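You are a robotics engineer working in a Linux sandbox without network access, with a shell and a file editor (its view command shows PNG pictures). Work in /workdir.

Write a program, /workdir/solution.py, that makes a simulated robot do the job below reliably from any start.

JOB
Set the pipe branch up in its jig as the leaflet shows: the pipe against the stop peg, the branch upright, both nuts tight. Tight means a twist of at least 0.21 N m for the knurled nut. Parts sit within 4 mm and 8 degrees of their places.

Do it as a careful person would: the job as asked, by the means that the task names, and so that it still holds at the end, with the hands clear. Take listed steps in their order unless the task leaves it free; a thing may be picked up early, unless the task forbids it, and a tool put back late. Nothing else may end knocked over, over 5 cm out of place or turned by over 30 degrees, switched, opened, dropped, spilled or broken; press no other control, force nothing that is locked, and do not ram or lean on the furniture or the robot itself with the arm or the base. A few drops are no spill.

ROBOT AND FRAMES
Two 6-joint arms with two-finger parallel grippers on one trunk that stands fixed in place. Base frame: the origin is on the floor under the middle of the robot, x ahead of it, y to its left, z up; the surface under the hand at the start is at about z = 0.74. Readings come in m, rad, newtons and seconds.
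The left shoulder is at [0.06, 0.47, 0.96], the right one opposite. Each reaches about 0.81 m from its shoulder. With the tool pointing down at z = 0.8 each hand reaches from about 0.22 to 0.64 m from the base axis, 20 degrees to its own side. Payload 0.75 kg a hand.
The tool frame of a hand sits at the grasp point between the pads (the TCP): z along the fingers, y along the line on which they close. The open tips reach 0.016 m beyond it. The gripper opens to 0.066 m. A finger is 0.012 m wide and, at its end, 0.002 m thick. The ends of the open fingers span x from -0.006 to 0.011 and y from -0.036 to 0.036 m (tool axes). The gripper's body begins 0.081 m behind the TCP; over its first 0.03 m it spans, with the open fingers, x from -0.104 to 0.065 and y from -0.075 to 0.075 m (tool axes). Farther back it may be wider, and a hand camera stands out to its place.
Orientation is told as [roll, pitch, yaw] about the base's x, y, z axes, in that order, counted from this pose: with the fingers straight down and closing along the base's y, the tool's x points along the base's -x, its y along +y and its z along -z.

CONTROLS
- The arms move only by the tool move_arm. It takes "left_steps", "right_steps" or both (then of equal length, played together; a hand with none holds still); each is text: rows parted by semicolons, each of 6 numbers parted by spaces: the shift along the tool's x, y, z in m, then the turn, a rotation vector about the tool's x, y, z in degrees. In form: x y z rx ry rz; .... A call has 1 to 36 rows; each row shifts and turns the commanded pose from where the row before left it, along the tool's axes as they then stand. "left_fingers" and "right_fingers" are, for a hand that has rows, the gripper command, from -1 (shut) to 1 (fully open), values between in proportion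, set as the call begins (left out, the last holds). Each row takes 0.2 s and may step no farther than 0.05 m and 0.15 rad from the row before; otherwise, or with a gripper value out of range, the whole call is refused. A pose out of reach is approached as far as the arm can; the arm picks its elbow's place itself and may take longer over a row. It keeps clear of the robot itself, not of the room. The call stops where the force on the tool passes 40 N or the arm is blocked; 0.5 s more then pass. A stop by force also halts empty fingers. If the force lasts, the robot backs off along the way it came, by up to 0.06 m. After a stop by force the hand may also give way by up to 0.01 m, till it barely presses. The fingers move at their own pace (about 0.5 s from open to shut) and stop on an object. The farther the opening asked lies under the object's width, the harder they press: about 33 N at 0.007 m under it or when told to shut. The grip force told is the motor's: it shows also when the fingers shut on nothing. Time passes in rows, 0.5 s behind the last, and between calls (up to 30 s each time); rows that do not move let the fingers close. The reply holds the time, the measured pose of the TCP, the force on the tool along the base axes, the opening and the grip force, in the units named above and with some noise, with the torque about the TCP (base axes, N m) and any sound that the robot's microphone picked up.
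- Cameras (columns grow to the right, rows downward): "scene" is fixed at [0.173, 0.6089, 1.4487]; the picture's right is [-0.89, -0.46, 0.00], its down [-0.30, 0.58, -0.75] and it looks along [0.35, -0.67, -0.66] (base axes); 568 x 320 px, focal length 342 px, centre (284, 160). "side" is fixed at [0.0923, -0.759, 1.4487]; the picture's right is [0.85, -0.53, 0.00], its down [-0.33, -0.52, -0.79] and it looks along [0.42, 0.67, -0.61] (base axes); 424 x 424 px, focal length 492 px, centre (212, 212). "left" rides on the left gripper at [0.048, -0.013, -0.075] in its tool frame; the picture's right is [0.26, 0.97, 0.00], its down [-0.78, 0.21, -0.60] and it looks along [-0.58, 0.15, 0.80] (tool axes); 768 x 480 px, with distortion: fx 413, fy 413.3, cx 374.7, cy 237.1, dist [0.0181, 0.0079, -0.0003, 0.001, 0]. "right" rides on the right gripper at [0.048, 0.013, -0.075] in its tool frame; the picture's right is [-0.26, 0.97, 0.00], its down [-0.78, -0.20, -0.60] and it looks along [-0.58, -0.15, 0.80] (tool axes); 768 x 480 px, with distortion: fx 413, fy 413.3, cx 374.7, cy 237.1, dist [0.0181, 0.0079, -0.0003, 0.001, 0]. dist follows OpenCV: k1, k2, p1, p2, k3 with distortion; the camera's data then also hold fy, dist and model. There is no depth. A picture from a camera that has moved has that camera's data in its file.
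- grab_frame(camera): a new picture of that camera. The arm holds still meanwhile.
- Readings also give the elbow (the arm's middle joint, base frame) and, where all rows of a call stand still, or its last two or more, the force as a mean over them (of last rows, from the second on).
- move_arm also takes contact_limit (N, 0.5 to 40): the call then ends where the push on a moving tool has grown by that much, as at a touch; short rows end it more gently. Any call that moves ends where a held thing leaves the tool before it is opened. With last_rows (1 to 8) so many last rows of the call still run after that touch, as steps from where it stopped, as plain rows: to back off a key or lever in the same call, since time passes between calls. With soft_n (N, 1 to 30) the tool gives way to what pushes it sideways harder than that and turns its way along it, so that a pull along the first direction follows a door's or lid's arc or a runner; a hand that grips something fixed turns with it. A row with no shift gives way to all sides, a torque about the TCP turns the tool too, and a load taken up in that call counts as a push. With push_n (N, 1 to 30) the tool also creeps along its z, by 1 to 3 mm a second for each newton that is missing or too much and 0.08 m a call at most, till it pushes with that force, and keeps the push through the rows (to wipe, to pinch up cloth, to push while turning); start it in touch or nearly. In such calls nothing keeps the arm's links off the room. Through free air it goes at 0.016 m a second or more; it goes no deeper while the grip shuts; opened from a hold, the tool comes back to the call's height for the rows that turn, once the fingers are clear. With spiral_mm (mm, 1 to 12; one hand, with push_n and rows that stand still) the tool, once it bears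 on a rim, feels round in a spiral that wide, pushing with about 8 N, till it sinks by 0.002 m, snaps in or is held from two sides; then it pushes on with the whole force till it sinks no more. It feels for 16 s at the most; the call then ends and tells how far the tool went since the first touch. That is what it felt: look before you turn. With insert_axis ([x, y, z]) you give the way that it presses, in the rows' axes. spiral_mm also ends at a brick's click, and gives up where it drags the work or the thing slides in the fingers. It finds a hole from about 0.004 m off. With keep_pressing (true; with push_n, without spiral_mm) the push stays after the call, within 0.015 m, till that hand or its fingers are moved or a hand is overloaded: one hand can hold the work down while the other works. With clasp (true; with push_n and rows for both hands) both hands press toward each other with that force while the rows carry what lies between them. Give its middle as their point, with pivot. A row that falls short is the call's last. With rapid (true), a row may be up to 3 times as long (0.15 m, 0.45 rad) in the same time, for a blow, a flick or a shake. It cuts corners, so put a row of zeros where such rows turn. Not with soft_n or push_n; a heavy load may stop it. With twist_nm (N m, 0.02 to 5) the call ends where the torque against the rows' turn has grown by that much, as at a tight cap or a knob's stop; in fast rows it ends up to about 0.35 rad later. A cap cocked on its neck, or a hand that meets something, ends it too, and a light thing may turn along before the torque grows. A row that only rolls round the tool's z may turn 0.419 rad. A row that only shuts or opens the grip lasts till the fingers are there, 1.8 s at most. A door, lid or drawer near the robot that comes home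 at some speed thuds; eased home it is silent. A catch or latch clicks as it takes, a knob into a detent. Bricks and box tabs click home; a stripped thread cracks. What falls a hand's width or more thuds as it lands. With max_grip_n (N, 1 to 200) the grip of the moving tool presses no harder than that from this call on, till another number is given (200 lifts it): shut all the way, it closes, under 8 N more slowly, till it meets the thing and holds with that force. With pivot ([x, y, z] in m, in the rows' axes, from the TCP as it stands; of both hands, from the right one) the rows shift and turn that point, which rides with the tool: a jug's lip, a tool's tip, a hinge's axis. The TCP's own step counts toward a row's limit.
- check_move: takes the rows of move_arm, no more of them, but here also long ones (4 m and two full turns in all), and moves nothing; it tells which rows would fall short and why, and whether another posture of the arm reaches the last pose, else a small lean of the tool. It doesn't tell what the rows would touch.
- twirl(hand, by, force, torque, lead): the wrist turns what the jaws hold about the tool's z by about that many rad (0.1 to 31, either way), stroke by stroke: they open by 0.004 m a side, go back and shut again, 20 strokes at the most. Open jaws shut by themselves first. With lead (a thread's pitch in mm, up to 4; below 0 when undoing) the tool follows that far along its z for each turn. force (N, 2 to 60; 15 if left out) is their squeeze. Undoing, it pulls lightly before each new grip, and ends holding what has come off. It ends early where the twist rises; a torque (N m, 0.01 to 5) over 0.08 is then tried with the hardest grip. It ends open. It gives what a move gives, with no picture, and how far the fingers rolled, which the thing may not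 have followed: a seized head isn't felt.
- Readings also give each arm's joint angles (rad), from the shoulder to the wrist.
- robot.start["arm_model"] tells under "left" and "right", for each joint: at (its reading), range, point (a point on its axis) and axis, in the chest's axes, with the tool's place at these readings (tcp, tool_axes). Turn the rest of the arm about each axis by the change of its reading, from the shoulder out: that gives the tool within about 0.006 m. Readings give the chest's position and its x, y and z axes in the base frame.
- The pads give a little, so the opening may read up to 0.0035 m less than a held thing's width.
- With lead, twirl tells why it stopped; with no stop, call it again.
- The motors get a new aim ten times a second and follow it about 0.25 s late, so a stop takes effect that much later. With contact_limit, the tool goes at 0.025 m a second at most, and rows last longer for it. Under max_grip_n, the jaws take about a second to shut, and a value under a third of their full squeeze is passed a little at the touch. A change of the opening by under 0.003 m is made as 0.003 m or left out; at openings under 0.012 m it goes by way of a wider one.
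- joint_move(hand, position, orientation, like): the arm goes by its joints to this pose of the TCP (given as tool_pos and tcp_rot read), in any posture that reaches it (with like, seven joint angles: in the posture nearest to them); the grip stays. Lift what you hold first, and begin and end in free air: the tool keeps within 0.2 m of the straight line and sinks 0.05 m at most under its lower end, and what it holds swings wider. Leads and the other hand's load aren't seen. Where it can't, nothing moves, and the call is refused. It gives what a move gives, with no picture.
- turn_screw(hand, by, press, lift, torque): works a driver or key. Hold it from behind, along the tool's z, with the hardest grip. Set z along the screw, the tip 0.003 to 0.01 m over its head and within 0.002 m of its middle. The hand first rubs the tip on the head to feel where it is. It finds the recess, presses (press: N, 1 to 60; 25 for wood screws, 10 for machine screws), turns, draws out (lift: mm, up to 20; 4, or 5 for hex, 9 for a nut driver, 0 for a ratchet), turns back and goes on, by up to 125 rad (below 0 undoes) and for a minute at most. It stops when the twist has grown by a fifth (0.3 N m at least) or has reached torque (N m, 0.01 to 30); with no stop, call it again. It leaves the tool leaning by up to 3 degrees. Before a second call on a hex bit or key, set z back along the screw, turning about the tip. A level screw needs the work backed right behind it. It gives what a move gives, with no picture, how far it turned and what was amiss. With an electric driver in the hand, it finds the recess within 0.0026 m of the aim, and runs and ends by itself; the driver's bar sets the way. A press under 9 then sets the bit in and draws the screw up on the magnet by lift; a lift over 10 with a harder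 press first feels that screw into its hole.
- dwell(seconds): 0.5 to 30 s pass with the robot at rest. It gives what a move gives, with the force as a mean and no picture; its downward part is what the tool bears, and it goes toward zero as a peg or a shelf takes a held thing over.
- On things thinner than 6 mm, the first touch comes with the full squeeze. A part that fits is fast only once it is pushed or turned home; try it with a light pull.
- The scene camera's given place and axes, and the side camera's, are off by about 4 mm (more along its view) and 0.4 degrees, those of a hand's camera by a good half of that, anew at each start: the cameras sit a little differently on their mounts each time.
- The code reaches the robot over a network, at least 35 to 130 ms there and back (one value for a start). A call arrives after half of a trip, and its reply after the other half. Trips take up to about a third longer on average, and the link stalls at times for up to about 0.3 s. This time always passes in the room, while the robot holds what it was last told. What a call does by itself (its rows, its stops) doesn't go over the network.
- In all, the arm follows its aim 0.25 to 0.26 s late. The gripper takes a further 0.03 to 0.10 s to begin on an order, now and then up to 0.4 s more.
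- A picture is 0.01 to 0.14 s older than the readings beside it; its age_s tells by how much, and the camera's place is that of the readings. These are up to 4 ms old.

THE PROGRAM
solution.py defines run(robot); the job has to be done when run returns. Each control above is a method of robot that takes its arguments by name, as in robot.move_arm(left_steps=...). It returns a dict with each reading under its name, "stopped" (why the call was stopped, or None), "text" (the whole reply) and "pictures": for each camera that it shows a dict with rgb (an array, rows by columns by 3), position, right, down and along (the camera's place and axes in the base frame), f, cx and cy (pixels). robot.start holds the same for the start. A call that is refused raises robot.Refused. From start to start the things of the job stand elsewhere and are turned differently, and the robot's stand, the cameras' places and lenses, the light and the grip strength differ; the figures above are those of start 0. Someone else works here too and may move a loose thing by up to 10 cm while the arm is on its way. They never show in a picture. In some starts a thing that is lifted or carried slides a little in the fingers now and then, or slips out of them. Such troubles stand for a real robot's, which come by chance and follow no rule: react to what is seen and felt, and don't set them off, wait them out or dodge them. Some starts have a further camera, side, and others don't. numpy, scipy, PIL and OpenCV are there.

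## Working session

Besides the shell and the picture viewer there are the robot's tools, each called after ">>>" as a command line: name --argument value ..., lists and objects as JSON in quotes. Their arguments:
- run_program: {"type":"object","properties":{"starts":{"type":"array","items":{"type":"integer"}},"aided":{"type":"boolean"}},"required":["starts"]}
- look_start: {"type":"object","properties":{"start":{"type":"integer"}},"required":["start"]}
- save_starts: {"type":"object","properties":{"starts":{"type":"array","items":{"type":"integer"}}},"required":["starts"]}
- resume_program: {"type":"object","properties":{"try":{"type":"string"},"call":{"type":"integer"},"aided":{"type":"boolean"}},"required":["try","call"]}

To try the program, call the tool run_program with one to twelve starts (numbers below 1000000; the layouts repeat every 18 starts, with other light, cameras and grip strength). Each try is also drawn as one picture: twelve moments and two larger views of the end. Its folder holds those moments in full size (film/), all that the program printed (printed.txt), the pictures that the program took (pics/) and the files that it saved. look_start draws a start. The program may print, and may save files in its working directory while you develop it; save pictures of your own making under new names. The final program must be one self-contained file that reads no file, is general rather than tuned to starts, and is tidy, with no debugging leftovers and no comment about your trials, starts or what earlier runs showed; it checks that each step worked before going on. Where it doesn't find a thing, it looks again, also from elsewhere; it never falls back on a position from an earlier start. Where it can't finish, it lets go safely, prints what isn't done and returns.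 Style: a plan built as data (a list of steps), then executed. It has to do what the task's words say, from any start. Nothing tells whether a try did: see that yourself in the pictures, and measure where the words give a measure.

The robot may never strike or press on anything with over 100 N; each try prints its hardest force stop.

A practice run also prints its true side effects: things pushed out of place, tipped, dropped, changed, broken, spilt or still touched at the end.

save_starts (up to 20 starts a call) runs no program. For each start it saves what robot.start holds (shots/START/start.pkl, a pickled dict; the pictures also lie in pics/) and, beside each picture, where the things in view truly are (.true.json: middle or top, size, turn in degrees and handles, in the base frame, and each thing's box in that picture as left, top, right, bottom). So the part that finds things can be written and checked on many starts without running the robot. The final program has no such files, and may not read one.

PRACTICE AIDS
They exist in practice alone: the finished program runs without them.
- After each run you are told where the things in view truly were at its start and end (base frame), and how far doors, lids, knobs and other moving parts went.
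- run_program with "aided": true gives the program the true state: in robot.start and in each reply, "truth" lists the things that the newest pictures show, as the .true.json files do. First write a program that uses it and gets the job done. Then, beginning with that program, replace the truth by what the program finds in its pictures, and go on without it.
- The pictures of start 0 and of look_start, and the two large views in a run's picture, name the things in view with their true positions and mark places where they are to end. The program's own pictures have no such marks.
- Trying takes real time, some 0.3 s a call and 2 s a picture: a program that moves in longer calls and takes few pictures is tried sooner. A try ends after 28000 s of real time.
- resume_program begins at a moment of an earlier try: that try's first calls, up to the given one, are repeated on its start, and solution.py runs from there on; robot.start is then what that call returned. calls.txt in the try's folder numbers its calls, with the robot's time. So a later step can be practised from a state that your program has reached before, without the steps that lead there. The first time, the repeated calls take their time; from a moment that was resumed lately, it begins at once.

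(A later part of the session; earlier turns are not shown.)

```bash
cd /workdir; cat src/70_bench.py src/60_plan.py
```

```text
# ---------------------------------------------------------------- the bench: getting about and finding things

TABLE_HEIGHT = 0.74
# Points of the table, in the base frame, that the left hand looks at; the right takes their mirror images.
SURVEY = [(0.36, 0.2), (0.33, 0.0), (0.55, 0.0), (0.62, 0.2), (0.58, 0.42), (0.42, 0.45), (0.28, 0.38)]
SIGHT = unit(np.array([0, -0.27, 1]))       # a line of sight that the fingers leave free, in the camera's frame
CLEAR_OF_TRUNK = 0.24
FRONT = np.array([[-0.24, -0.3], [-0.1, 0.3]])      # the strip before the jig where parts are handed over


class GiveUp(Exception):
    """The job cannot be finished."""


class Part:
    """A part, and what is believed of its pose: in the world, or in the hand that holds it."""

    def __init__(self, kind, belief):
        self.kind, self.guess = kind, belief.add(np.eye(4), doubt(1, 1))
        self.holder = None
        self.found = False

    @property
    def at(self):
        return self.guess.value if self.holder is None else self.holder.hand @ self.guess.value

    @property
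    def body(self):
        return self.kind.shape, self.at


def lying_doubt(kind, at, scale=1.0):
    """How far a part that was spotted by its colour may be from that pose."""
    if kind is PIPE:
        return scale ** 2 * doubt([5, 3, 5], [10, 3, 2])
    level = inverse(at) @ shift(*carry(at, kind.shape.middle))
    return scale ** 2 * doubt([3, 3, 1], [0.7, 0.7, 7], level)


class Bench:
    """Both arms, and what they have seen of the table."""

    def __init__(self, robot):
        self.robot, self.belief = robot, Belief()
        self.base = self.belief.add(shift(-0.5, 0.02, -TABLE_HEIGHT), doubt([50, 60, 3], [0.3, 0.3, 2]))
        self.arms = [Arm(robot, name, self.belief, self.base) for name in ("right", "left")]
        self.active = None
        self.fitted = []            # the parts that sit in the jig
        self.overview = []          # the views of the last survey
        self.spent = []             # (kind, place) of leads from it that have been followed
        self.claimed = []           # the bodies of the parts that were found in it
        self.clutter = Ground.of_bodies([])
        self.jig = Ground.of_bodies(self.bodies())

    def bodies(self, but=None):
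        return [(JIG, np.eye(4))] + [part.body for part in self.fitted if part is not but]

    # getting about

    def park(self, arm):
        home = self.base.value @ shift(*arm.shoulder[:2], 1.1) @ shift(0.2) @ TOOL_DOWN
        self.go(arm, home)

    def use(self, arm):
        if self.active not in (None, arm):
            self.park(self.active)
        self.active = arm

    def travel(self, arm, goal, fingers=None):
        self.use(arm)
        self.go(arm, goal, fingers)

    def go(self, arm, goal, fingers=None):
        """Takes the hand to a pose by the lowest way that is clear."""
        ground = self.clutter.plus(self.jig)
        points = [HAND_POINTS, finger_points(arm.opening)]
        if arm.load:
            points.append(carry(arm.load.guess.value, some(arm.load.kind.shape.skin, 150)))
        end = arm.joints_for(goal)
        if np.isnan(end).any():
            raise Trouble("the place is out of reach")
        ways = []
        for height, reach in ((0, 1), (0.1, 0.58), (0.14, 0.57), (0.18, 0.55), (0.24, 0.48), (0.32, 0.35)):
            stops = [q for q in (self.raised(arm, h, height, reach) for h in (arm.hand, goal))
                     if height and not np.isnan(q).any()] + [end]
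            hands = np.array([arm.hand_at(q) for q in (arm.joints, *arm.path_through(stops))])
            swept = placed(hands, np.vstack(points))
            depth = np.array([ground.depth(swept, margin * MM) for margin in (0, 9, 18)])
            gone = np.r_[0, np.cumsum(np.linalg.norm(np.diff(hands[:, :3, 3], axis=0), axis=1))]
            allowed = np.maximum(depth[:, :1] - 0.4 * gone, depth[:, -1:] - 0.4 * (gone[-1] - gone))
            ways.append(((depth - np.maximum(allowed, -0.03)).max(), stops))
            if ways[-1][0] < 4 * MM:
                break
        arm.swing(min(ways, key=lambda way: way[0])[1], fingers=fingers)

    def raised(self, arm, hand, height, reach):
        """The joints with the hand at least so high and its wrist at most so far from the shoulder."""
        hand = shift(z=max(height - hand[2, 3], 0)) @ hand
        out = carry(hand, -HAND * UP) - carry(self.base.value, arm.shoulder)
        excess = np.hypot(*out[:2]) - np.sqrt(max(reach ** 2 - out[2] ** 2, 0.04))
        return arm.joints_for(shift(*-max(excess, 0) * unit(out[:2])) @ hand)

    # looking

    def snap(self, arm):
        return View(arm, self.robot.grab_frame(camera=arm.name)["pictures"][arm.name])

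    def look(self, arm, *parts):
        """Takes a picture and learns from the jig and from these parts; returns their fits."""
        view = self.snap(arm)
        others = [part for part in (*self.fitted, arm.load, *parts) if part]
        view.check_jig([part.body for part in dict.fromkeys(others)])
        return [view.check_part(part, [(JIG, np.eye(4))] + [p.body for p in dict.fromkeys(others) if p is not part], 3)
                for part in parts]

    def viewpoint(self, arm, target, distance, tilt, aside):
        """The pose, nearest to a wanted tilt and bearing, from which the camera looks at a point."""
        spot = carry(arm.mount.value, distance * SIGHT)
        bearing = np.arctan2(*arm.outwards(target)[1::-1])
        choices = np.array(list(product(np.arange(-20, 60, 4), np.arange(-80, 81, 10)))) * DEG
        hands = np.array([shift(*target) @ rot_z(bearing + b) @ rot_y(-t) @ TOOL_DOWN @ shift(*-spot)
                          for t, b in choices])
        points = placed(hands, np.vstack([HAND_POINTS, finger_points(WIDEST)]))
        cost = (np.abs(choices - [tilt, aside]) @ [1, 0.6] + 10 * (arm.room(hands) < 0.04)
                + 10 * (self.jig.depth(points, 21 * MM) > -0.025)
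                + 10 * np.clip(self.clutter.depth(points, 21 * MM) + 0.025, 0, 0.2))
        return hands[cost.argmin()], cost.min()

    def overlook(self, arm, target, distance, tilt, aside):
        hand, cost = self.viewpoint(arm, target, distance, tilt, aside)
        if cost > 10:
            return []
        try:
            self.travel(arm, hand, WIDEST)
        except Trouble:
            return []
        view = self.snap(arm)
        view.check_mount()
        return [view]

    def study(self, target, distance, tilt=10 * DEG, asides=(-35 * DEG, 35 * DEG)):
        """Views of a point from several sides, by the arm that is best placed."""
        arm = min(self.arms, key=lambda a: sum(self.viewpoint(a, target, distance, tilt, b)[1] for b in asides)
                  - 0.5 * (a is self.active))
        views = []
        for aside in asides:
            for view in self.overlook(arm, target, distance, tilt, aside):
                view.check_jig([part.body for part in self.fitted])
                views.append(view)
        return views

    def calibrate(self, views):
        """Learns from views of the jig where one arm's camera truly is; tells whether they then agree."""
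        screens = [part.body for part in self.fitted]
        covers = [plate_step(view.resume())[1] for view in views]
        views = [views[k] for k in np.argsort(covers)[::-1] if covers[k] > 0.25]
        unsure = self.belief.cov.copy()
        for view in views:
            if view.resume().discover_jig(plate_step(view)[0]).good:
                view.check_jig(screens)
        self.belief.cov = unsure
        return sum(view.resume().check_jig(screens).good for view in views) >= max(2, 0.6 * len(views))

    def survey(self, aside=0.0):
        """Looks the whole table over with both hands; tells whether both have found their bearings."""
        self.overview, self.spent, self.claimed = [], [], []
        for arm in sorted(self.arms, key=lambda a: a is not self.active):
            targets = carry(self.base.value, [(x, -arm.sign * y, TABLE_HEIGHT) for x, y in SURVEY])
            views = [view for target in targets for view in self.overlook(arm, target, 0.43, -20 * DEG, aside)]
            if not arm.calibrated:
                arm.wood = wood_colour(views)
                arm.calibrated = self.calibrate(views)
            self.overview += views
        for view in self.overview:
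            view.resume().check_jig([part.body for part in self.fitted], 3)
        self.clutter = Ground.of_views(self.overview, self.bodies())
        return all(arm.calibrated for arm in self.arms)

    # finding parts

    @property
    def work_area(self):
        return np.maximum(WORK_AREA, [self.base.value[0, 3] + CLEAR_OF_TRUNK, -1])

    def leads(self, kind, views, area, rests, claimed=()):
        """Likely poses of a kind of part, the best first."""
        stain = Stain(views, kind.tint, [*claimed, *(part.body for part in self.fitted)])
        found = [lead for rest in rests for lead in likely_poses(stain, kind, rest, area, 10)]
        return [at for score, at in sorted(found, key=lambda lead: -lead[0]) if score > 0.3]

    def identify(self, part, views, at, scale=1.0):
        """Fits a part to the views near a pose, telling its lookalikes apart; tells whether it is there."""
        kind, screens = part.kind, self.bodies()

        def settle(at, scale):
            self.belief.reset(part.guess, at, lying_doubt(kind, at, scale))
            return [view.resume().check_part(part, screens, 2) for view in views]

        fits = settle(at, scale)
        if len(kind.lookalikes) > 1:
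            poses = part.at @ kind.lookalikes
            scores = [sum(view.try_pose(kind.shape, p, lying_doubt(kind, p, 0.7), screens).score for view in views)
                      for p in poses]
            fits = settle(poses[np.argmax(scores)], 0.7)
        fits = [found for found in fits if found.count >= 20]
        return bool(fits) and np.average([f.support for f in fits], weights=[f.count for f in fits]) > 0.42

    def inspect(self, part, lead):
        """Looks closely at a lead; returns the views if they show the part."""
        kind = part.kind
        middle = carry(lead, kind.shape.middle)
        views = self.study(middle, 0.26)
        area = middle[:2] + np.array([[-0.03], [0.03]])
        rest = shift(*-lead[:2, 3]) @ lead
        for at in ([lead, *self.leads(kind, views, area, [rest])[:2]] if views else []):
            if self.identify(part, views, at):
                return views
        return None

    def unfollowed(self, kind, rests):
        """The best leads from the last survey that have not been followed yet."""
        followed = len(self.spent)
        for lead in self.leads(kind, self.overview, self.work_area, rests, self.claimed):
            place = lead[:3, 3]
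            if len(self.spent) < followed + 3 and not any(k is kind and np.linalg.norm(place - other) < 0.02
                                                          for k, other in self.spent):
                self.spent.append((kind, place))
                yield lead

    def search(self, part):
        """Leads from ever wider searches."""
        kind = part.kind
        if not part.found:
            yield from self.unfollowed(kind, kind.rests[:1])
        else:
            last = part.at
            yield last
            middle = carry(last, kind.shape.middle) * [1, 1, 0]
            views = self.study(middle, 0.38, -10 * DEG, np.array([-45, 0, 45]) * DEG)
            yield from self.leads(kind, views, middle[:2] + np.array([[-0.16], [0.16]]), kind.rests)[:3]
        for aside in (0, 35 * DEG):
            self.survey(aside)
            yield from self.unfollowed(kind, kind.rests)

    def find(self, part):
        """Locates a loose part; returns close views of it."""
        for lead in self.search(part):
            views = self.inspect(part, lead)
            if views:
                if not part.found:
                    self.claimed.append(part.body)
                part.found = True
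                return views
        raise GiveUp(f"no {part.kind.name} is to be seen")


# ---------------------------------------------------------------- choosing grips

STAND_OFF = 0.07        # how far the hand stands back from a grip when it looks
TRANSFER = 4.0          # the cost of picking a part up and putting it down


def opening_for(width):
    return min(width + 14 * MM, WIDEST)


def placed(poses, points):
    return points @ np.swapaxes(poses[:, :3, :3], 1, 2) + poses[:, None, :3, 3]


def crowding(hands, opening, known, seen):
    """The cost of the hand's nearness to known bodies and to whatever else was seen; infinite for a clash."""
    fingers, body = placed(hands, finger_points(opening)), placed(hands, HAND_POINTS)
    clash = (known.depth(fingers, 3 * MM) > -1.2 * MM) | (known.depth(body, 9 * MM) > -5 * MM)
    cost = np.where(clash, np.inf, 0)
    for ground, points, margin, above, weight in ((known, fingers, 6, 1, 1), (known, body, 21, 20, 1.5),
                                                  (seen, fingers, 0, 0, 3), (seen, fingers, 6, 0, 1),
                                                  (seen, body, 9, 5, 3), (seen, body, 21, 20, 1)):
        cost += weight * np.clip((ground.depth(points, margin * MM) / MM + above) / (above + 10), 0, 1.5)
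    return cost


def hand_costs(arm, hands, opening, known, seen, rise):
    """What it costs to grip with the hand at each pose, from where it also has to back off and rise."""
    cost = np.full(len(hands), np.inf)
    tilt, roll = np.arccos(np.clip(-hands[:, 2, 2], -1, 1)), np.abs(np.arcsin(np.clip(hands[:, 2, 1], -1, 1)))
    open_ = np.flatnonzero((tilt < 58 * DEG) & (roll < 36 * DEG))
    hands = hands[open_]
    room = np.min([arm.room(h) for h in (hands, hands @ shift(z=-STAND_OFF), shift(z=rise) @ hands)], axis=0)
    open_, hands, room = open_[room > 0], hands[room > 0], room[room > 0]
    if len(open_):
        cost[open_] = ((tilt[open_] / (40 * DEG)) ** 2 + (roll[open_] / (22 * DEG)) ** 2
                       + 2 * np.clip(1 - room / 0.25, 0, 1) ** 2 + 0.15 * np.abs(arm.joints_for(hands)[:, 5])
                       + crowding(hands, opening, known, seen))
    return cost


@dataclass
class Halt:
    """A pose at which a part may be picked up or put down, and what is round it."""
    at: np.ndarray
    known: Ground
    seen: Ground
    rise: float = 0.04
    sweep: int = 0          # through how many twins the hand has to turn on from there, clockwise
    cost: float = 0.0

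    def grip_costs(self, arm, kind):
        """Costs by twin and grip."""
        hands = self.at @ kind.twins[:, None] @ kind.grips
        costs = np.empty(hands.shape[:2])
        for width in set(kind.widths):
            these = kind.widths == width
            found = hand_costs(arm, hands[:, these].reshape(-1, 4, 4), opening_for(width), self.known, self.seen,
                               self.rise)
            costs[:, these] = found.reshape(len(kind.twins), -1) + kind.costs[these] / 2
        return np.max([np.roll(costs, k, axis=0) for k in range(self.sweep + 1)], axis=0) + self.cost


@dataclass
class Transfer:
    """One arm takes a part by a grip, given in the part's frame, from one halt to another, where it lies at goal."""
    arm: Arm
    grip: np.ndarray
    width: float
    start: Halt
    end: Halt
    goal: np.ndarray
    cost: float
    final: bool


def first_transfer(arms, kind, start, end, between=(), shunned=(), direct=True):
    """The first move of the cheapest way from the halt start to the halt end; None if there is no way."""
    halts = [end, *between]
    taking = np.array([start.grip_costs(arm, kind) for arm in arms])
    giving = np.array([[halt.grip_costs(arm, kind) for arm in arms] for halt in halts], np.float32)
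    for hand in shunned:
        apart = np.abs(start.at @ kind.twins[:, None] @ kind.grips - hand)
        taking += 2 * ((apart[..., :3, :3].max((2, 3)) < 0.3) & (apart[..., :3, 3].max(2) < 8 * MM))
    costs = giving.min(2)
    remaining = np.where(np.arange(len(halts)) == 0, 0, np.inf)
    for _ in range(6):
        onward = (remaining[:, None, None] + costs).min(0)
        remaining[1:] = TRANSFER + (costs[1:] + onward).min((1, 2), initial=np.inf)
    remaining[0] = 0 if direct else np.inf
    total = taking.min(1) + costs + remaining[:, None, None]
    if np.isinf(total.min()):
        return None
    halt, arm, grip = np.unravel_index(total.argmin(), total.shape)
    taken, given = (kind.twins[c[arm, :, grip].argmin()] for c in (taking, giving[halt]))
    return Transfer(arms[arm], taken @ kind.grips[grip], kind.widths[grip], start, halts[halt],
                    halts[halt].at @ given @ inverse(taken), float(total.min()), final=halt == 0)


def best_push(arm, kind, start):
    """The cost, the first pose of the shut hand and the shift of a push that turns a long part outwards."""
    out, (length, width) = arm.outwards(start.at[:3, 3]), kind.shape.box[1, :2]
    along, aside = (start.at[:3, k] * np.sign(start.at[:3, k] @ out) * [1, 1, 0] for k in (0, 1))
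    poses = np.array([at_mm(z=1.8 + 5.3 * np.sin(t)) @ rot_z(np.arctan2(out[1], out[0]) + b) @ rot_y(-t) @ TOOL_DOWN
                      for t, b in np.array(list(product(range(0, 50, 3), range(-40, 41, 10)))) * DEG]) @ inverse(TIP)
    pushes = []
    for end, depth in product((1, -1), (30, 20)):
        hands = shift(*start.at[:3, 3] * [1, 1, 0] + end * (0.7 * length * along - (width + 12 * MM) * aside)) @ poses
        way = shift(*end * (depth + 7) * MM * aside)
        costs = sum(hand_costs(arm, h, 0, start.known, start.seen, 0.02) for h in (hands, way @ hands))
        costs -= 4 * end * hands[:, :3, 2] @ aside + 0.3 * depth
        pushes.append((costs.min(), hands[costs.argmin()], way))
    return min(pushes, key=lambda push: push[0])
```

```bash
cd /workdir; cat src/18_hand.py src/20_things.py src/25_belief.py; cat dev/dbg.py; cat dev/s.sh dev/l.sh
```

```text
# ---------------------------------------------------------------- the hand

WIDEST = 66 * MM
PINCH = at_mm(3.0, 0, 9.5)      # the middle of what the pads grip, in the tool frame
TIP = at_mm(4.2, 0, 15.8)       # the end of the shut fingers


def finger_tips(opening):
    """The ends of both fingers, with the edges that the hand's camera sees sharply."""
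    corners = [(9.2, 0, 15.8), (-0.8, 0, 15.8), (9.2, 1.7, 15.8), (-0.8, 1.7, 15.8),
               (17, 4.4, -25), (17, 20.7, -25), (-15.2, 4, -25), (-15.2, 20.7, -25)]
    return Shape([Hull([(x, side * (y + opening / MM / 2 - 0.1), z) for x, y, z in corners],
                       [(0, 1), (0, 4), (2, 5), (1, 6)]) for side in (1, -1)])


def finger_hulls(opening):
    """Convex solids that together enclose both fingers."""
    wedge = [(x, y, 15.8) for x in (9.2, -0.8) for y in (0, 1.7)] + list(product((19.9, -20.5), (5.7, 27.7), [-40]))
    knuckle = [(18.3 + 10.3 * np.cos(a), y, -49.6 + 10.3 * np.sin(a))
               for a in np.arange(12) * np.pi / 6 for y in (5.8, 26)]
    root = list(product((-26, 21), (6, 26), (-40, -80)))
    return [Hull([(x, side * (y + opening / MM / 2), z) for x, y, z in corners])
            for side in (1, -1) for corners in (wedge, knuckle, root)]


def box_points(xs, ys, zs, step):
    points, distance = Shape([brick(*xs, *ys, *zs)]).lattice(step * MM)
    return points[distance > -0.1 * MM]


def finger_points(opening):
    """Points on the ends of both fingers."""
    points = []
    for back in (0, 4, 8, 14, 20, 28, 36, 46, 56, 66, 78):
        share = min(back / 56, 1)
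        for x, y, side in product(np.linspace(-4 - 17 * share, 9.5 + 17 * share, 3 + back // 14),
                                  (5 * share, 2 + 26 * share), (1, -1)):
            points.append((x, side * (y + opening / MM / 2), 16 - back))
    return np.array(points) * MM


# The gripper's rail, camera, bracket and wrist.
HAND_POINTS = np.vstack([box_points((-31, 28), (-75, 75), (-105, -77), 19),
                         box_points((28, 66), (-36, 36), (-105, -70), 18),
                         box_points((-104, -50), (-22, 22), (-135, -88), 23),
                         box_points((-35, 35), (-35, 35), (-200, -130), 35)])


# ---------------------------------------------------------------- the jig and its parts
# The world frame lies on the table under the middle of the clamped pipe, with the pipe along y.

PLATE_TOP = 16
DOWEL_X, DOWEL_Y = 36.15, 98
STUD_X, STUD_Y, STUD_TOP = 36.15, 60, PLATE_TOP + 91.1
HEEL_X, HEEL_TOP = 68.1, PLATE_TOP + 62.4
PEG_Y = -128.55
PIPE_RADIUS = 21.2
PIPE_AXIS = PLATE_TOP + 41.9


def jig_shape():
    def on_plate(x, y):
        return at_mm(x, y, PLATE_TOP)

    solids = [brick(-58, 85.8, -154.9, 154.9, 0, PLATE_TOP)]
    dowel = [(0, 0), (3.8, 0), (3.8, 11.7), (2.65, 15.1), (0, 15.1)]
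    stud = [(0, 0), (3.8, 0), (3.8, 89.5), (3.1, 91.1), (0, 91.1)]
    heel = [(0, 0), (7.85, 0), (7.85, 62.3), (3, 62.3), (3, 73.7), (1.5, 76), (0, 76)]
    for end in (-1, 1):
        solids += [Lathe(stud, on_plate(STUD_X, end * STUD_Y), rings=[1, 3]),
                   Lathe(heel, on_plate(HEEL_X, end * STUD_Y), rings=[1, 2, 5])]
        for side in (-1, 1):
            solids += [Lathe(dowel, on_plate(side * DOWEL_X, end * DOWEL_Y), rings=[1, 3]),
                       rod(5.2, 0, 1.3, on_plate(13.9 + side * 59.9, end * 142.9), rings=[2])]
    return Shape(solids, [rod(5.9, 0, PLATE_TOP, at_mm(y=PEG_Y), rings=[2])])


def vee_shape():
    half = [(46.1, 0), (46.1, 9.7), (26.15, 9.7), (26.15, 34), (22.1, 34)]
    outline = half + [(0, 11.9)] + [(-x, z) for x, z in half[::-1]]
    return Shape([Prism(outline, 24)], [rod(4.3, 0, 9.7, at_mm(x)) for x in (-DOWEL_X, DOWEL_X)])


def strap_shape():
    return Shape([brick(-45.5, 45.5, -11, 11, 0, 9.8)],
                 [rod(4.55, 0, 9.8, at_mm(2.5)), rod(3.5, 0, 9.8, at_mm(34.5))])


def cut_curve(radius, pipe_axis):
    """Where an upright cylinder meets the top of the pipe, which lies along x at that height."""
    r, big = radius * MM, PIPE_RADIUS * MM
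    return loop_points(lambda a: np.c_[r * np.cos(a), r * np.sin(a),
                                       pipe_axis * MM + np.sqrt(big ** 2 - (r * np.sin(a)) ** 2)], r)


def pipe_shape():
    along_x = rot_y(np.pi / 2)
    mouths = [ring_points(19 * MM, end * 120 * MM) for end in (-1, 1)]
    curves = [(carry(along_x, p), carry(along_x, t)) for p, t in mouths] + [cut_curve(10, 0)]
    return Shape([rod(PIPE_RADIUS, -120, 120, along_x)], curves=curves)


SADDLE_AXIS = -12.4


def saddle_shape():
    profile = [(7.9, 0), (17, 0), (17, 29.6), (16, 30.6), (11.9, 30.6), (10.9, 29.6), (10.9, 18), (7.9, 18)]
    mouth = rod(PIPE_RADIUS - 0.2, -20, 20, at_mm(z=SADDLE_AXIS) @ rot_y(np.pi / 2), rings=[])
    return Shape([Lathe(profile, rings=[3, 4, 5])], [mouth], [cut_curve(17, SADDLE_AXIS)])


def flange_shape():
    profile = [(10.9, 0), (16, 0), (16, 8), (29, 8), (29, 18), (7.8, 18), (7.8, 12), (10.9, 12)]
    return Shape([Lathe(profile)], [rod(2.75, 8, 18, rot_z(a * DEG) @ at_mm(22.4)) for a in (45, 135, 225, 315)])


def peg_shape():
    profile = [(0, 0), (4.2, 0), (5.8, 1.6), (5.8, 14), (8, 14), (8, 61.1), (7.1, 62), (0, 62)]
    return Shape([Lathe(profile, rings=[1, 2, 4, 6])])


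def branch_shape():
    profile = [(7.9, 0), (9.3, 0), (10.5, 1.3), (10.5, 58.7), (9.3, 60), (7.9, 60)]
    return Shape([Lathe(profile, rings=[0, 2, 3, 4, 5])])


def nut_shape():
    profile = [(4.15, 0), (7.6, 0), (7.6, 6.1), (14.8, 6.1), (14.8, 15.2), (13.9, 16), (4.15, 16)]
    return Shape([Lathe(profile, rings=[0, 1, 2, 3, 5, 6])], roughness=0.3)


JIG = jig_shape()


def turns(count):
    return np.array([rot_z(2 * np.pi * k / count) for k in range(count)])


class Kind:
    """A kind of part.

    twins: the turns that leave it as it was; lookalikes: those that change only its details.
    rests: the ways in which it can lie, the usual one first.
    pinches: (frame whose y is the closing line, width in mm, cost), one for each set of twins.
    """

    def __init__(self, name, shape, tint, twins, rests, pinches, lookalikes=turns(1)):
        self.name, self.shape, self.tint = name, shape, tint
        self.twins, self.lookalikes, self.round = twins, lookalikes, len(twins) > 12
        self.rests = [shift(z=-carry(r, shape.skin)[:, 2].min()) @ r for r in rests]
        ways = [rot_y(angle) @ inverse(PINCH) for angle in np.arange(0, 360, 7.5) * DEG]
        grips = [(frame @ way, width * MM, cost) for frame, width, cost in pinches for way in ways
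                 if shape.radius < 0.07 or shape.distance(carry(frame @ way, HAND_POINTS)).min() > 12 * MM]
        self.grips, self.widths, self.costs = (np.array(column) for column in zip(*grips))

    def misfit(self, a, b):
        """The distance and the angle between two poses, twins counting as the same."""
        distance = np.linalg.norm(carry(a, self.shape.middle) - carry(b, self.shape.middle))
        between = inverse(a) @ b @ self.twins
        cosine = between[:, 2, 2] if self.round else (np.trace(between, axis1=1, axis2=2) - 2) / 2
        return distance, np.arccos(np.clip(cosine.max(), -1, 1))


def across(places, width, headings=(0,), spin=rot_z):
    """Pinches at these places, each (x, z, cost), closing at these headings in degrees."""
    return [(at_mm(x, 0, z) @ spin(angle * DEG), width, cost) for x, z, cost in places for angle in headings]


UPRIGHT, ON_SIDE, ON_HEAD = np.eye(4), rot_x(np.pi / 2), rot_x(np.pi)
ROLLS = np.array([rot_x(angle * DEG) for angle in range(0, 360, 20)])

VEE = Kind("vee block", vee_shape(), "orange", turns(2), [UPRIGHT, ON_SIDE, ON_HEAD],
           across([(0, 24, 0)], 52, [90]) + across([(17, 15, 0.3), (-17, 15, 0.3), (0, 10, 0.6)], 24))
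PEG = Kind("stop peg", peg_shape(), "red", turns(24), [UPRIGHT, ON_SIDE, ON_HEAD],
           across([(0, 42, 0), (0, 52, 0.3), (0, 57, 1.5)], 16))
PIPE = Kind("pipe", pipe_shape(), "grey", turns(2), [UPRIGHT],
            across([(0, 0, 0), (12, 0, 1), (-12, 0, 1)], 42, range(0, 180, 10), rot_x), ROLLS)
SADDLE = Kind("saddle", saddle_shape(), "dark", turns(2), [UPRIGHT, ON_SIDE, ON_HEAD],
              across([(0, 19, 0), (0, 23, 0.5)], 34, range(0, 180, 15)), turns(18)[:9])
STRAP = Kind("strap", strap_shape(), "dark", turns(1), [UPRIGHT, ON_SIDE],
             across([(x, z, abs(x) / 60 + (z - 8) / 3) for x in (-22, -8, 8, 22) for z in (8, 9.5, 11)], 22, (0, 180)),
             turns(2))
NUT = Kind("nut", nut_shape(), "brass", turns(24), [UPRIGHT, ON_HEAD, ON_SIDE],
           across([(0, 11, 0.3), (0, 13, 0)], 30))
BRANCH = Kind("branch pipe", branch_shape(), "dark", turns(24), [UPRIGHT, ON_SIDE],
              across([(0, 40, 0), (0, 50, 0.3), (0, 55, 1.5)], 21))
FLANGE = Kind("flange", flange_shape(), "light", turns(4), [UPRIGHT, ON_HEAD],
              across([(0, 13, 0), (0, 15, 0.4)], 58, range(0, 90, 15)), turns(24)[:6])


# ---------------------------------------------------------------- what is believed

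def doubt(millimetres, degrees, frame=np.eye(4)):
    """The covariance of a small step, told by its spreads in a frame."""
    sizes = np.r_[np.broadcast_to(millimetres, 3) * MM, np.broadcast_to(degrees, 3) * DEG]
    return adjoint(frame) @ np.diag(sizes ** 2) @ adjoint(frame).T


@dataclass(eq=False)
class Guess:
    """A pose, or six joint offsets, with its place in the belief."""
    value: np.ndarray
    index: slice


class Belief:
    """A Kalman filter over the small errors of all guesses.

    A measured step depends on them through links: pairs of a guess and a 6 x 6 matrix.
    """

    def __init__(self):
        self.guesses = []
        self.cov = np.zeros((0, 0))

    def add(self, value, spread):
        guess = Guess(value, slice(len(self.cov), len(self.cov) + 6))
        self.guesses.append(guess)
        self.cov = np.pad(self.cov, (0, 6))
        self.fade(guess, 0, spread)
        return guess

    def fade(self, guess, kept, spread):
        """Keeps only a share of what is known of a guess's error, and adds new doubt."""
        self.cov[guess.index] *= kept
        self.cov[:, guess.index] *= kept
        self.cov[guess.index, guess.index] += spread

    def reset(self, guess, value, spread):
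        guess.value = value
        self.fade(guess, 0, spread)

    def slope(self, links):
        out = np.zeros((6, len(self.cov)))
        for guess, matrix in links:
            out[:, guess.index] += matrix
        return out

    def spread(self, links):
        slope = self.slope(links)
        return slope @ self.cov @ slope.T

    def learn(self, links, info, pull):
        slope = self.slope(links)
        shared = self.cov @ slope.T
        gain = shared @ np.linalg.inv(np.eye(6) + info @ slope @ shared)
        change = gain @ pull
        self.cov = self.cov - gain @ info @ shared.T
        self.cov = (self.cov + self.cov.T) / 2
        for guess in self.guesses:
            step = change[guess.index]
            guess.value = guess.value + step if guess.value.ndim == 1 else guess.value @ nudge(step)
# ---- development harness: logging, checkpoints, resume
import pickle, sys, time, types, traceback, os, io, builtins
np.set_printoptions(precision=1, suppress=True, linewidth=200)
class D: limit = 1e9; n = 0; t = 0; log = None; marks = []; truth = []; depth = 0; fitter = None; t0 = time.time(); reply = None
def L(*a):
    if D.log is None: D.log = open('log.txt', 'w')
    builtins.print(f'{D.n:4d} {D.t:6.1f}', ' ' * D.depth, *a, file=D.log, flush=True)
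def print(*a): L('PRINT', *a); builtins.print(*a)
class Rob:
    def __init__(s, r): s.r = r; s.start = r.start; s.Refused = r.Refused
    def __getattr__(s, name):
        f = getattr(s.r, name)
        def call(**k):
            D.n += 1
            if D.n > D.limit: raise RuntimeError('budget')
            out = f(**k); D.t = out.get('time', D.t); D.reply = out
            if name == 'grab_frame': D.truth = out.get('truth') or []; out['pictures'][k['camera']]['n'] = D.n
            if out.get('stopped'): L('STOPPED', out['stopped'])
            if 'sound' in out.get('text', ''): L('SOUND', [l for l in out['text'].splitlines() if 'sound' in l])
            return out
        return call
def P(a): return f'{a[:3,3]*1e3} h{heading(a)/DEG:.1f} l{lean(a)/DEG:.1f}'
def H(a): return f'{carry(a,PINCH[:3,3])*1e3} tilt{180-lean(a)/DEG:.0f} roll{np.arcsin(a[2,1])/DEG:.0f}'
def wrapm(cls, name, after=None, before=None):
    f = getattr(cls, name)
    def g(self, *a, **k):
        if before:
            m = before(self, *a, **k)
            if m: L(m)
        D.depth += 1
        try: out = f(self, *a, **k)
        except Trouble as e: L(f'!! {name}: {e}'); raise
        finally: D.depth -= 1
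        if after:
            m = after(self, out, *a, **k)
            if m: L(m)
        return out
    setattr(cls, name, g)
_vi = View.__init__
def vi(self, arm, data): _vi(self, arm, data); self.n = data.get('n')
View.__init__ = vi
def mark(view, shape, f, label, screens=()):
    back = inverse(view.camera)
    px = trace(view.picture, shape, f.at, [(o, back @ a) for o, a in screens]).pixels
    D.marks.append((view.n, view.arm.name, label, f.support, f.count, px.astype(np.float32), f.at, view.camera, view.opening, view.arm.mount.value))
    return f'[{view.n}] {label} {f.support:.2f}({f.count}) step {f.step[:3]*1e3} {f.step[3:]/DEG}'
wrapm(View, 'check_jig', lambda v, f, screens=(), tries=1: mark(v, JIG, f, 'jig', screens))
def cp(v, f, part, screens=(), tries=1):
    sd = np.sqrt(np.diag(v.arm.belief.cov[part.guess.index, part.guess.index]))
    return mark(v, part.kind.shape, f, part.kind.name, screens) + f' -> {P(part.at)} sd {sd[:3]*1e3} {sd[3:]/DEG}' + (T(part) if part.kind is NUT else '')
wrapm(View, 'check_part', cp)
wrapm(View, 'check_mount', lambda v, f: None if f.good else f'mount {f.support:.2f}')
wrapm(View, 'discover_jig', lambda v, f, s: f'discover {f.support:.2f}')
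def A(arm): return f'{H(arm.hand)} lag {arm.lag*1e3} F {arm.force} w {arm.opening*1e3:.1f}'
def I(v): return ' '.join('%.0f' % x for x in v * 1e3)
_inch = Arm.inch
def inch(a, turns):
    q = a.joints; _inch(a, turns); L(f'inch ({I(turns)})>({I(a.joints - q)}) {A(a)}')
Arm.inch = inch
wrapm(Arm, 'hover', lambda a, o, g, h: f'hover {h*1e3:.0f} over {H(g)} -> {A(a)} miss {I(a.joints_for(g) - a.dip(h) - a.joints)}')
wrapm(Arm, 'circle', lambda a, o, hand, axis, f, l, fi, *r, **k: f'NUT circle {f/DEG:.0f}->{l/DEG:.0f} at {heading(a.hand @ inverse(hand))/DEG:.1f} Mz {a.moment[2]:.2f} {o} {A(a)}')
wrapm(Arm, 'stir', lambda a, o, k, r: f'stir {r*1e3:.1f} -> {A(a)}')
wrapm(Arm, 'glide', lambda a, o, *g, **k: f'glide to {H(g[-1])} -> {A(a)}')
wrapm(Arm, 'set_fingers', lambda a, o, w: f'fingers {w} -> {A(a)}')
wrapm(Arm, 'creep', lambda a, o, g, key, *r, **k: 'crept %.1f %.1f' % tuple(1e3 * x for x in a.miss(g, key)[:2]))
wrapm(Bench, 'go', lambda b, o, arm, g, *r: f'go {arm.name} {H(g)} -> {A(arm)} q {arm.joints/DEG}')
wrapm(Bench, 'inspect', lambda b, o, part, lead: f'inspected {bool(o)} {P(part.at)} ' + T(part), lambda b, part, lead: f'inspect {part.kind.name} {P(lead)}')
wrapm(Bench, 'survey', lambda b, o, *r: f'surveyed base {P(inverse(b.base.value))} offs {[a.offsets.value/DEG for a in b.arms]}', lambda b, *r: 'survey')
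wrapm(Fitter, 'choose', lambda b, o, *r: f'PLAN {o.arm.name} {"final" if o.final else "relay"} c{o.cost:.1f} w{o.width*1e3:.0f} {H(r[0].at@o.grip)} > {H(o.goal@o.grip)} goal {P(o.goal)}' if o else 'PLAN none')
for _n in ('pick', 'bring', 'let_go', 'set_down', 'insert', 'free_hand', 'slide', 'plumb', 'screw', 'swivel'):
    wrapm(Fitter, _n, None, lambda b, *r, _n=_n, **k: _n.upper())
wrapm(Fitter, 'sink', lambda b, o, arm, goal, *r, **k: f'SUNK {(arm.load.at-goal)[:3,3]*1e3} Fz {arm.force[2]}', lambda b, *r, **k: 'SINK')
wrapm(Fitter, 'sees_load', lambda b, o, arm, *r: f'load {o} {P(arm.load.at)} ' + T(arm.load))
wrapm(Fitter, 'sits', lambda b, o, part, step: f'SITS {o} {P(part.at)} ' + T(part))
OX = {0:(0,0),1:(5,0),2:(5,5),3:(5,5),4:(5,10),5:(5,10),6:(5,5),7:(0,0),8:(5,5),9:(5,5),10:(5,5),11:(5,5),12:(0,5),13:(0,0),14:(0,0),15:(0,-5),16:(0,0),17:(0,10)}
def T(part):
    if not D.truth: return ''
    o = inverse(D.fitter.base.value)[:3, 3]
    origin = np.array([0.471 + 0.05 * round((o[0] - 0.471) / 0.05), -0.06 + 0.05 * round((o[1] + 0.06) / 0.05), 0.74])
    mid = carry(part.at, part.kind.shape.middle)
    t = min(D.truth, key=lambda t: np.linalg.norm(t['centre'] - origin - mid))
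    return f"| truth {t['name']} {(t['centre']-origin)*1e3} err {(mid-t['centre']+origin)*1e3} yaw {t['yaw']} tilt {t['tilt']}"
KINDS = {k.name: k for k in (VEE, PEG, PIPE, SADDLE, STRAP, NUT, BRANCH, FLANGE)}
class Pk(pickle.Pickler):
    def persistent_id(s, o):
        if isinstance(o, Rob): return 'robot'
        if isinstance(o, Kind): return o.name
    def reducer_override(s, o):
        if isinstance(o, Picture):
            d = {k: v for k, v in o.__dict__.items() if k not in ('slopes', 'colours', 'rgb', 'open_view')}
            return repic, (d, cv2.imencode('.png', o.rgb)[1], cv2.imencode('.png', o.open_view)[1])
        return NotImplemented
def repic(d, rgb, ov):
    p = Picture(dict(rgb=cv2.imdecode(rgb, -1), f=1, cx=0, cy=0, right=[1,0,0], down=[0,1,0], along=[0,0,1], position=[0,0,0]))
    p.__dict__.update(d); p.open_view = cv2.imdecode(ov, -1); return p
class Unpk(pickle.Unpickler):
    def persistent_load(s, k): return s.robot if k == 'robot' else KINDS[k]
    def find_class(s, m, n): return globals()[n] if n in globals() and not m.startswith(('numpy', 'builtins', 'scipy')) else super().find_class(m, n)
D.leads = []
_send = Arm.send
def send(self, path, fingers=None, **o):
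    before = self.joints.copy(); out = _send(self, path, fingers, **o)
    D.leads.append((D.n, self.name, sys._getframe(2).f_code.co_name, before, np.array(path), self.joints.copy(), self.command, self.force, self.moment, self.load.kind.name if self.load else None))
    return out
Arm.send = send
wrapm(Arm, 'settle', lambda a, o: f'settle -> {A(a)}')
def checkpoint(fitter, k):
    pickle.dump(D.leads, open('leads.pkl', 'wb'))
    m = types.ModuleType(__name__); m.__dict__.update(globals()); sys.modules[__name__] = m
    with open(f'state{k}.pkl', 'wb') as f: Pk(f).dump((fitter, k, D.n))
    pickle.dump(D.marks, open('marks.pkl', 'wb'))
def restore(path, robot):
    u = Unpk(open(path, 'rb')); u.robot = robot; return u.load()
RESUME = None; BUDGET = 450; UPTO = 99; EXTRA = None
_do = Fitter.do
class Enough(BaseException): pass
def do(self, step, early=False):
    k = [s.name for s in PLAN].index(step.name)
    D.fitter = self
    if k >= UPTO and not early: raise Enough
    if not early: checkpoint(self, k)
    D.limit = D.n + BUDGET
    L(f'===== STEP {k} {step.name} (real {time.time()-D.t0:.0f} s, cpu {time.process_time():.0f} s)')
    _do(self, step, early)
Fitter.do = do
_run = run
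def run(robot):
    robot = Rob(robot)
    try:
        if RESUME:
            fitter, k, D.n = restore(RESUME, robot); D.fitter = fitter
            if EXTRA: EXTRA(fitter)
            else:
                for step in PLAN[k:]: fitter.do(step)
        else: _run(robot)
        L('END')
    except Enough: L('ENOUGH'); checkpoint(D.fitter, UPTO)
    except Exception as e:
        L('CRASH', traceback.format_exc()); builtins.print('crash', repr(e))
    pickle.dump(D.marks, open('marks.pkl', 'wb')); pickle.dump(D.leads, open('leads.pkl', 'wb'))
    L(f'real {time.time()-D.t0:.0f} s, cpu {time.process_time():.0f} s')
#!/bin/bash
# s.sh RUNGLOB [first step] : key lines of logs
for d in /workdir/runs/$1*; do echo "#### $(basename $d)"; sed -n "/STEP ${2:-}/,\$p" $d/log.txt | grep -E 'STEP|PLAN|!!|SUNK|SITS|CRASH|SOUND|inspected False|PRINT|Error|END|ENOUGH|survey$|stir' | sed -E 's/ +/ /g; s/\[ /[/g; s/^ ?([0-9]+) [0-9.]+ /\1 /; s/ goal .*//; s/ \(real.*//; s/===== //; s/\| truth [a-z ]*/T/; s/ err \[[^]]*\]//; s/; the commanded.*//' | awk '{if($2=="!!"){if($1==p)next;p=$1} print}' | cut -c1-130; tail -1 $d/log.txt; done
#!/bin/bash
# l.sh RUN from to [width]
awk -v a=$2 -v b=$3 '$1>=a && $1<=b' /workdir/runs/$1*/log.txt | sed -E 's/ +/ /g; s/\[ /[/g; s/ \]/]/g; s/^ ?([0-9]+) [0-9.]+ /\1 /; s/ sd \[[^]]*\] \[[^]]*\]//' | grep -v 'jig 0.00(0)' | cut -c1-${4:-150}
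```

```bash
cd /workdir; cat src/30_vision.py src/45_view.py
```

```text
# ---------------------------------------------------------------- pictures

class Picture:
    """One camera picture, with its lens."""

    def __init__(self, data):
        self.rgb = data["rgb"]
        self.size = np.array(self.rgb.shape[1::-1])
        self.focal = np.array([data["f"], data.get("fy", data["f"])])
        self.centre = np.array([data["cx"], data["cy"]])
        self.dist = np.array(data.get("dist", np.zeros(5)), float)
        axes = Rotation.from_matrix(np.array([data["right"], data["down"], data["along"]]).T)
        self.told = pose(axes.as_matrix(), data["position"])
        tone = cv2.GaussianBlur(100 * np.sqrt((self.rgb.astype(np.float32) + 12) / 255), (0, 0), 0.8)
        self.slopes = [cv2.Sobel(tone, cv2.CV_32F, *d, scale=1 / 8) for d in ((1, 0), (0, 1))]
        self.grain = float(np.median(np.linalg.norm(self.slopes[0][::4, ::4], axis=2))) + 0.05
        self.fingers = []
        self.open_view = np.ones(self.rgb.shape[:2], np.uint8)

    @cached_property
    def colours(self):
        """Log red and log blue against green, and log brightness."""
        log = np.log(cv2.GaussianBlur(self.rgb.astype(np.float32), (0, 0), 1.0) + 8)
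        return np.dstack([log[..., 0] - log[..., 1], log[..., 2] - log[..., 1], log.mean(2)])

    def cover(self, hulls, seen_at):
        """Notes the hand's own fingers, convex solids whose frame lies at seen_at before the camera."""
        for hull in hulls:
            self.fingers.append(hull.faces @ inverse(seen_at))
            p = carry(seen_at, hull.corners)
            pixels = p[:, :2] / np.maximum(p[:, 2:], 3 * MM) * self.focal + self.centre
            cv2.fillConvexPoly(self.open_view, cv2.convexHull(np.rint(pixels).astype(np.int32)), 0)
        self.open_view = cv2.erode(self.open_view, np.ones((7, 7), np.uint8))

    def sees(self, p):
        """Which points in the camera's frame are in the picture and not behind a finger."""
        seen = self.shows(self.project(p))
        for faces in self.fingers:
            rate = p @ faces[:, :3].T + 1e-12
            reach = (0.6 * MM - faces[:, 3]) / rate
            enter = np.where(rate < 0, reach, 0).max(1)
            leave = np.where(rate > 0, reach, 1).min(1)
            seen &= enter > np.minimum(leave, 1)
        return seen

    def project(self, p):
        """Pixels of points in the camera's frame; far outside where they can't be seen."""
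        depth = np.maximum(p[..., 2], 1e-4)
        x, y = p[..., 0] / depth, p[..., 1] / depth
        k1, k2, p1, p2, k3 = self.dist
        r2 = np.minimum(x * x + y * y, 3)
        gain = 1 + r2 * (k1 + r2 * (k2 + r2 * k3))
        u = x * gain + 2 * p1 * x * y + p2 * (r2 + 2 * x * x)
        v = y * gain + 2 * p2 * x * y + p1 * (r2 + 2 * y * y)
        return np.where(p[..., 2:] > 0.01, np.stack([u, v], -1) * self.focal + self.centre, -1e4)

    def shows(self, pixels, border=3):
        return ((pixels > border) & (pixels < self.size - 1 - border)).all(-1)

    def edge_strength(self, pixels, normals, offsets):
        """How clearly the picture has an edge across each normal, at these offsets along it."""
        across = along = 0
        tangents = normals[:, ::-1] * [1, -1]
        for aside in (-1.3, 0, 1.3):
            at = (pixels + aside * tangents)[:, None] + offsets[:, None] * normals[:, None]
            gx, gy = (cv2.remap(s, at.astype(np.float32), None, cv2.INTER_LINEAR) for s in self.slopes)
            across = across + gx * normals[:, None, :1] + gy * normals[:, None, 1:]
            along = along + gx * tangents[:, None, :1] + gy * tangents[:, None, 1:]
        across, along = (np.linalg.norm(g, axis=2) / (3 * self.grain) for g in (across, along))
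        return across, across ** 2 / (across ** 2 + 5 * along ** 2 + 1e-6)


@dataclass
class Trace:
    """The visible edge points of a shape in a picture."""
    points: np.ndarray
    pixels: np.ndarray
    normals: np.ndarray
    edge: np.ndarray
    slope: np.ndarray       # pixels along the normal for a small step of the shape in its own frame


def trace(picture, shape, seen_at, screens=(), spacing=4.0):
    """seen_at is the shape's pose in the camera's frame; screens are (shape, pose) that may hide it."""
    eye = inverse(seen_at)[:3, 3]
    points, tangents, edge = shape.edges(eye)
    pixels = picture.project(carry(seen_at, points))
    way = (picture.project(carry(seen_at, points + tangents * 1e-4)) - pixels) * 10
    length = np.linalg.norm(way, axis=1)
    keep = picture.shows(pixels) & (length > 0.2)
    count = np.floor(np.cumsum(np.where(keep, length, 0)) / spacing)
    keep = np.flatnonzero(keep & (np.diff(count, prepend=-1) > 0))
    keep = keep[picture.sees(carry(seen_at, points[keep])) & (shape.bored(points[keep]) < 0.1 * MM)]
    for screen, at in ((shape, seen_at), *screens):
        keep = keep[~screen.hides(carry(inverse(at) @ seen_at, points[keep]), inverse(at)[:3, 3])]
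    points, pixels, normals = points[keep], pixels[keep], unit(way[keep])[:, ::-1] * [1, -1]
    moved = picture.project(carry(seen_at, points[:, None] + 1e-5 * np.eye(3))) - pixels[:, None]
    pull = (moved * normals[:, None]).sum(2) / 1e-5
    return Trace(points, pixels, normals, edge[keep], np.c_[pull, np.cross(points, pull)])


def edge_peaks(picture, traced, reach):
    """The likeliest edges along each normal: their offsets and how much each counts."""
    offsets = np.arange(-reach - 1, reach + 1.1, 0.5)
    strength, aligned = picture.edge_strength(traced.pixels, traced.normals, offsets)
    before, here, after = strength[:, :-4], strength[:, 2:-2], strength[:, 4:]
    peak = (here >= strength[:, 1:-3]) & (here > strength[:, 3:-1]) & (here > before) & (here > after)
    offset = offsets[2:-2] + 0.5 * (before - after) / np.minimum(before + after - 2 * here, -1e-6)
    clear = np.maximum(here - 1, 0)
    weight = peak * aligned[:, 2:-2] * clear / (clear + 3)
    best = np.argsort(-weight, axis=1)[:, :min(6, 2 + reach // 3)]
    return np.take_along_axis(np.where(peak, offset, 0), best, 1), np.take_along_axis(weight, best, 1)


@dataclass
class Fit:
    """Where a shape lies in the camera's frame, and how well the picture tells it."""
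    at: np.ndarray
    step: np.ndarray        # the step from the guess, in the shape's frame
    info: np.ndarray        # information from the picture about that step, ...
    pull: np.ndarray        # ... and info times the step that the picture alone would take
    support: float          # mean weight of the edges found under the shape's edge points
    count: int
    score: float

    @property
    def good(self):
        return self.count >= 20 and self.support > 0.3


CLUTTER = 0.12      # the weight of the edges that chance puts near a point
PAR = 0.8           # what a point has to score to speak for a fit


def converge(slope, offset, weight, share, starts, widths):
    """Draws trial steps (in standard deviations) onto the edges through ever narrower windows."""
    steps = starts
    for width in widths:
        miss = offset - (steps @ slope.T)[..., None]
        near = weight * np.exp(-0.5 * (miss / width) ** 2)
        total = near.sum(2)
        aim = (near * offset).sum(2) / (total + 1e-9)
        trust = share * total / (total + CLUTTER) / width ** 2
        info = (slope.T * trust[:, None]) @ slope + np.eye(slope.shape[1])
        steps = np.linalg.solve(info, ((trust * aim) @ slope)[..., None])[..., 0]
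    score = (share * (np.log1p(total / CLUTTER) - PAR)).sum(1) - 0.5 * (steps ** 2).sum(1)
    best = score.argmax()
    return steps[best], trust[best], aim[best], total[best], score[best]


def trial_steps(slope, offset, weight, share, start, reach):
    """The most promising of many steps along the directions that move the outline most."""
    _, sizes, ways = np.linalg.svd(slope / np.sqrt(len(slope)), full_matrices=False)
    ways = ways[:4][sizes[:4] > 0.8]
    if not len(ways):
        return start[None]
    draws = np.random.default_rng(0).normal(size=(min(40 * 5 ** len(ways), 3000), len(ways)))
    steps = start + 1.2 * draws @ ways
    few = np.arange(0, len(slope), 1 + len(slope) // 250)
    width = np.clip(sizes[0] / 5, 1.2, 3)
    grid = np.arange(-reach - 8, reach + 9)
    near = weight[few, None] * np.exp(-0.5 * ((grid[:, None] - offset[few, None]) / width) ** 2)
    table = (share[few, None] * len(slope) / len(few)) * np.log1p(near.max(2) / (2 * CLUTTER))
    column = np.clip(np.rint(steps @ slope[few].T) - grid[0], 0, len(grid) - 1).astype(int)
    score = table[np.arange(len(few)), column].sum(1) - 0.5 * (steps ** 2).sum(1)
    return np.vstack([start, steps[np.argsort(-score)[:11]]])


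def fit(picture, shape, guess, spread, screens=(), start=np.zeros(6), rounds=3):
    """Fits a shape to the picture's edges.

    guess is its pose in the camera's frame and spread the covariance
    of the step that may be needed from there; the search begins at the step start.
    """
    values, vectors = np.linalg.eigh(spread)
    root = (vectors * np.sqrt(np.maximum(values, 0)))[:, values > 1e-14]
    step = np.linalg.pinv(root) @ start
    for number in range(rounds):
        at = guess @ nudge(root @ step)
        traces = trace(picture, shape, at, screens)
        if len(traces.edge) < 8:
            return Fit(guess, np.zeros(6), np.zeros((6, 6)), np.zeros(6), 0.0, 0, 0.0)
        slope = traces.slope @ root
        blur = np.percentile(np.linalg.norm(slope, axis=1), 80)
        fine = np.hypot(0.65, shape.roughness * np.median(np.linalg.norm(traces.slope[:, :3], axis=1)))
        reach = int(np.clip(3 * blur, 1, (42, 5, 1)[min(number, 2)]) + 4 * fine + 0.5)
        offset, weight = edge_peaks(picture, traces, reach)
        share = 1 / (1 + 0.08 * np.bincount(traces.edge)[traces.edge])
        starts, widths = step[None], [1.4 * fine, 1.15 * fine, fine, fine]
        offset = offset + (slope @ step)[:, None]
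        if number == 0:
            starts = trial_steps(slope, offset, weight, share, step, reach)
        if number < 2:
            widths = [w for w in (3.0, 2.4, 1.9, 1.5, 1.2) if widths[0] < w < min(blur + 0.5, reach / 4)] + widths
        step, trust, aim, found, score = converge(slope, offset, weight, share, starts, widths)
    weighted = traces.slope.T * trust
    return Fit(guess @ nudge(root @ step), root @ step, weighted @ traces.slope, weighted @ aim,
               float(np.minimum(found, 1).mean()), len(found), float(score))


# ---------------------------------------------------------------- looking

FIT_TRUST = 0.4     # neighbouring edge points share their errors


class View:
    """A picture from a hand's camera, with the posture in which it was taken."""

    def __init__(self, arm, data):
        self.arm, self.opening = arm, arm.opening
        self.picture = Picture(data)
        self.joints = arm.backward(self.picture.told @ inverse(arm.told_mount))
        self.picture.cover(finger_hulls(arm.opening), inverse(arm.mount.value))
        self.resume()

    def resume(self):
        """Makes this the view that the belief about the arm speaks of."""
        self.arm.arrive(self.joints)
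        self.camera = self.arm.hand @ self.arm.mount.value
        return self

    def links(self, place):
        """How the errors of the arm make a thing at this place in the world seem to move."""
        arm, back = self.arm, inverse(place)
        joints = self.joints + arm.offsets.value
        tool = arm.base.value @ arm.forward(joints)
        return [(arm.base, -adjoint(back @ arm.base.value)),
                (arm.offsets, -adjoint(back @ tool) @ arm.jacobian(joints)),
                (arm.slack, -adjoint(back @ tool @ arm.slack.value)),
                (arm.mount, -adjoint(back @ self.camera))]

    def match(self, shape, seen_at, spread, screens=(), tries=1):
        """Fits a shape within a spread, from other starts too while the fit is poor."""
        back = inverse(self.camera)
        screens = [(other, back @ at) for other, at in screens]
        rng = np.random.default_rng(tries)
        best = fit(self.picture, shape, seen_at, spread, screens)
        for _ in range(tries - 1):
            if best.support > 0.5:
                break
            start = rng.multivariate_normal(np.zeros(6), spread, check_valid="ignore")
            best = max(best, fit(self.picture, shape, seen_at, spread, screens, start), key=lambda f: f.score)
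        return best

    def learn(self, links, found):
        if found.good:
            self.arm.belief.learn(links, FIT_TRUST * found.info, FIT_TRUST * found.pull)
            self.camera = self.arm.hand @ self.arm.mount.value
        return found

    def check_mount(self):
        """Learns from the fingers' edges how the camera sits on the hand."""
        mount = self.arm.mount
        links = [(mount, -adjoint(mount.value))]
        hulls, self.picture.fingers = self.picture.fingers, []
        found = self.match(finger_tips(self.opening), inverse(mount.value), self.arm.belief.spread(links))
        self.picture.fingers = hulls
        return self.learn(links, found)

    def check_jig(self, screens=(), tries=1):
        """Learns from the jig where the camera is."""
        links = self.links(np.eye(4))
        return self.learn(links, self.match(JIG, inverse(self.camera), self.arm.belief.spread(links), screens, tries))

    def discover_jig(self, start):
        """Moves the guesses by a first, long step to the jig, without growing surer of them."""
        belief = self.arm.belief
        unsure, links = belief.cov, self.links(np.eye(4))
        found = self.learn(links, fit(self.picture, JIG, inverse(self.camera), belief.spread(links), start=start))
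        belief.cov = unsure
        return found

    def check_part(self, part, screens=(), tries=1):
        """Learns where a part is, on the table or in this hand."""
        if part is self.arm.load:
            seen_at = inverse(self.arm.mount.value) @ part.guess.value
            links = [(part.guess, np.eye(6)), (self.arm.mount, -adjoint(inverse(seen_at)))]
        else:
            seen_at = inverse(self.camera) @ part.at
            links = [(part.guess, np.eye(6)), *self.links(part.at)]
        return self.learn(links, self.match(part.kind.shape, seen_at, self.arm.belief.spread(links), screens, tries))

    def try_pose(self, shape, at, spread, screens=()):
        """Fits a shape near a pose and learns nothing."""
        return self.match(shape, inverse(self.camera) @ at, spread + self.arm.belief.spread(self.links(at)), screens)
```

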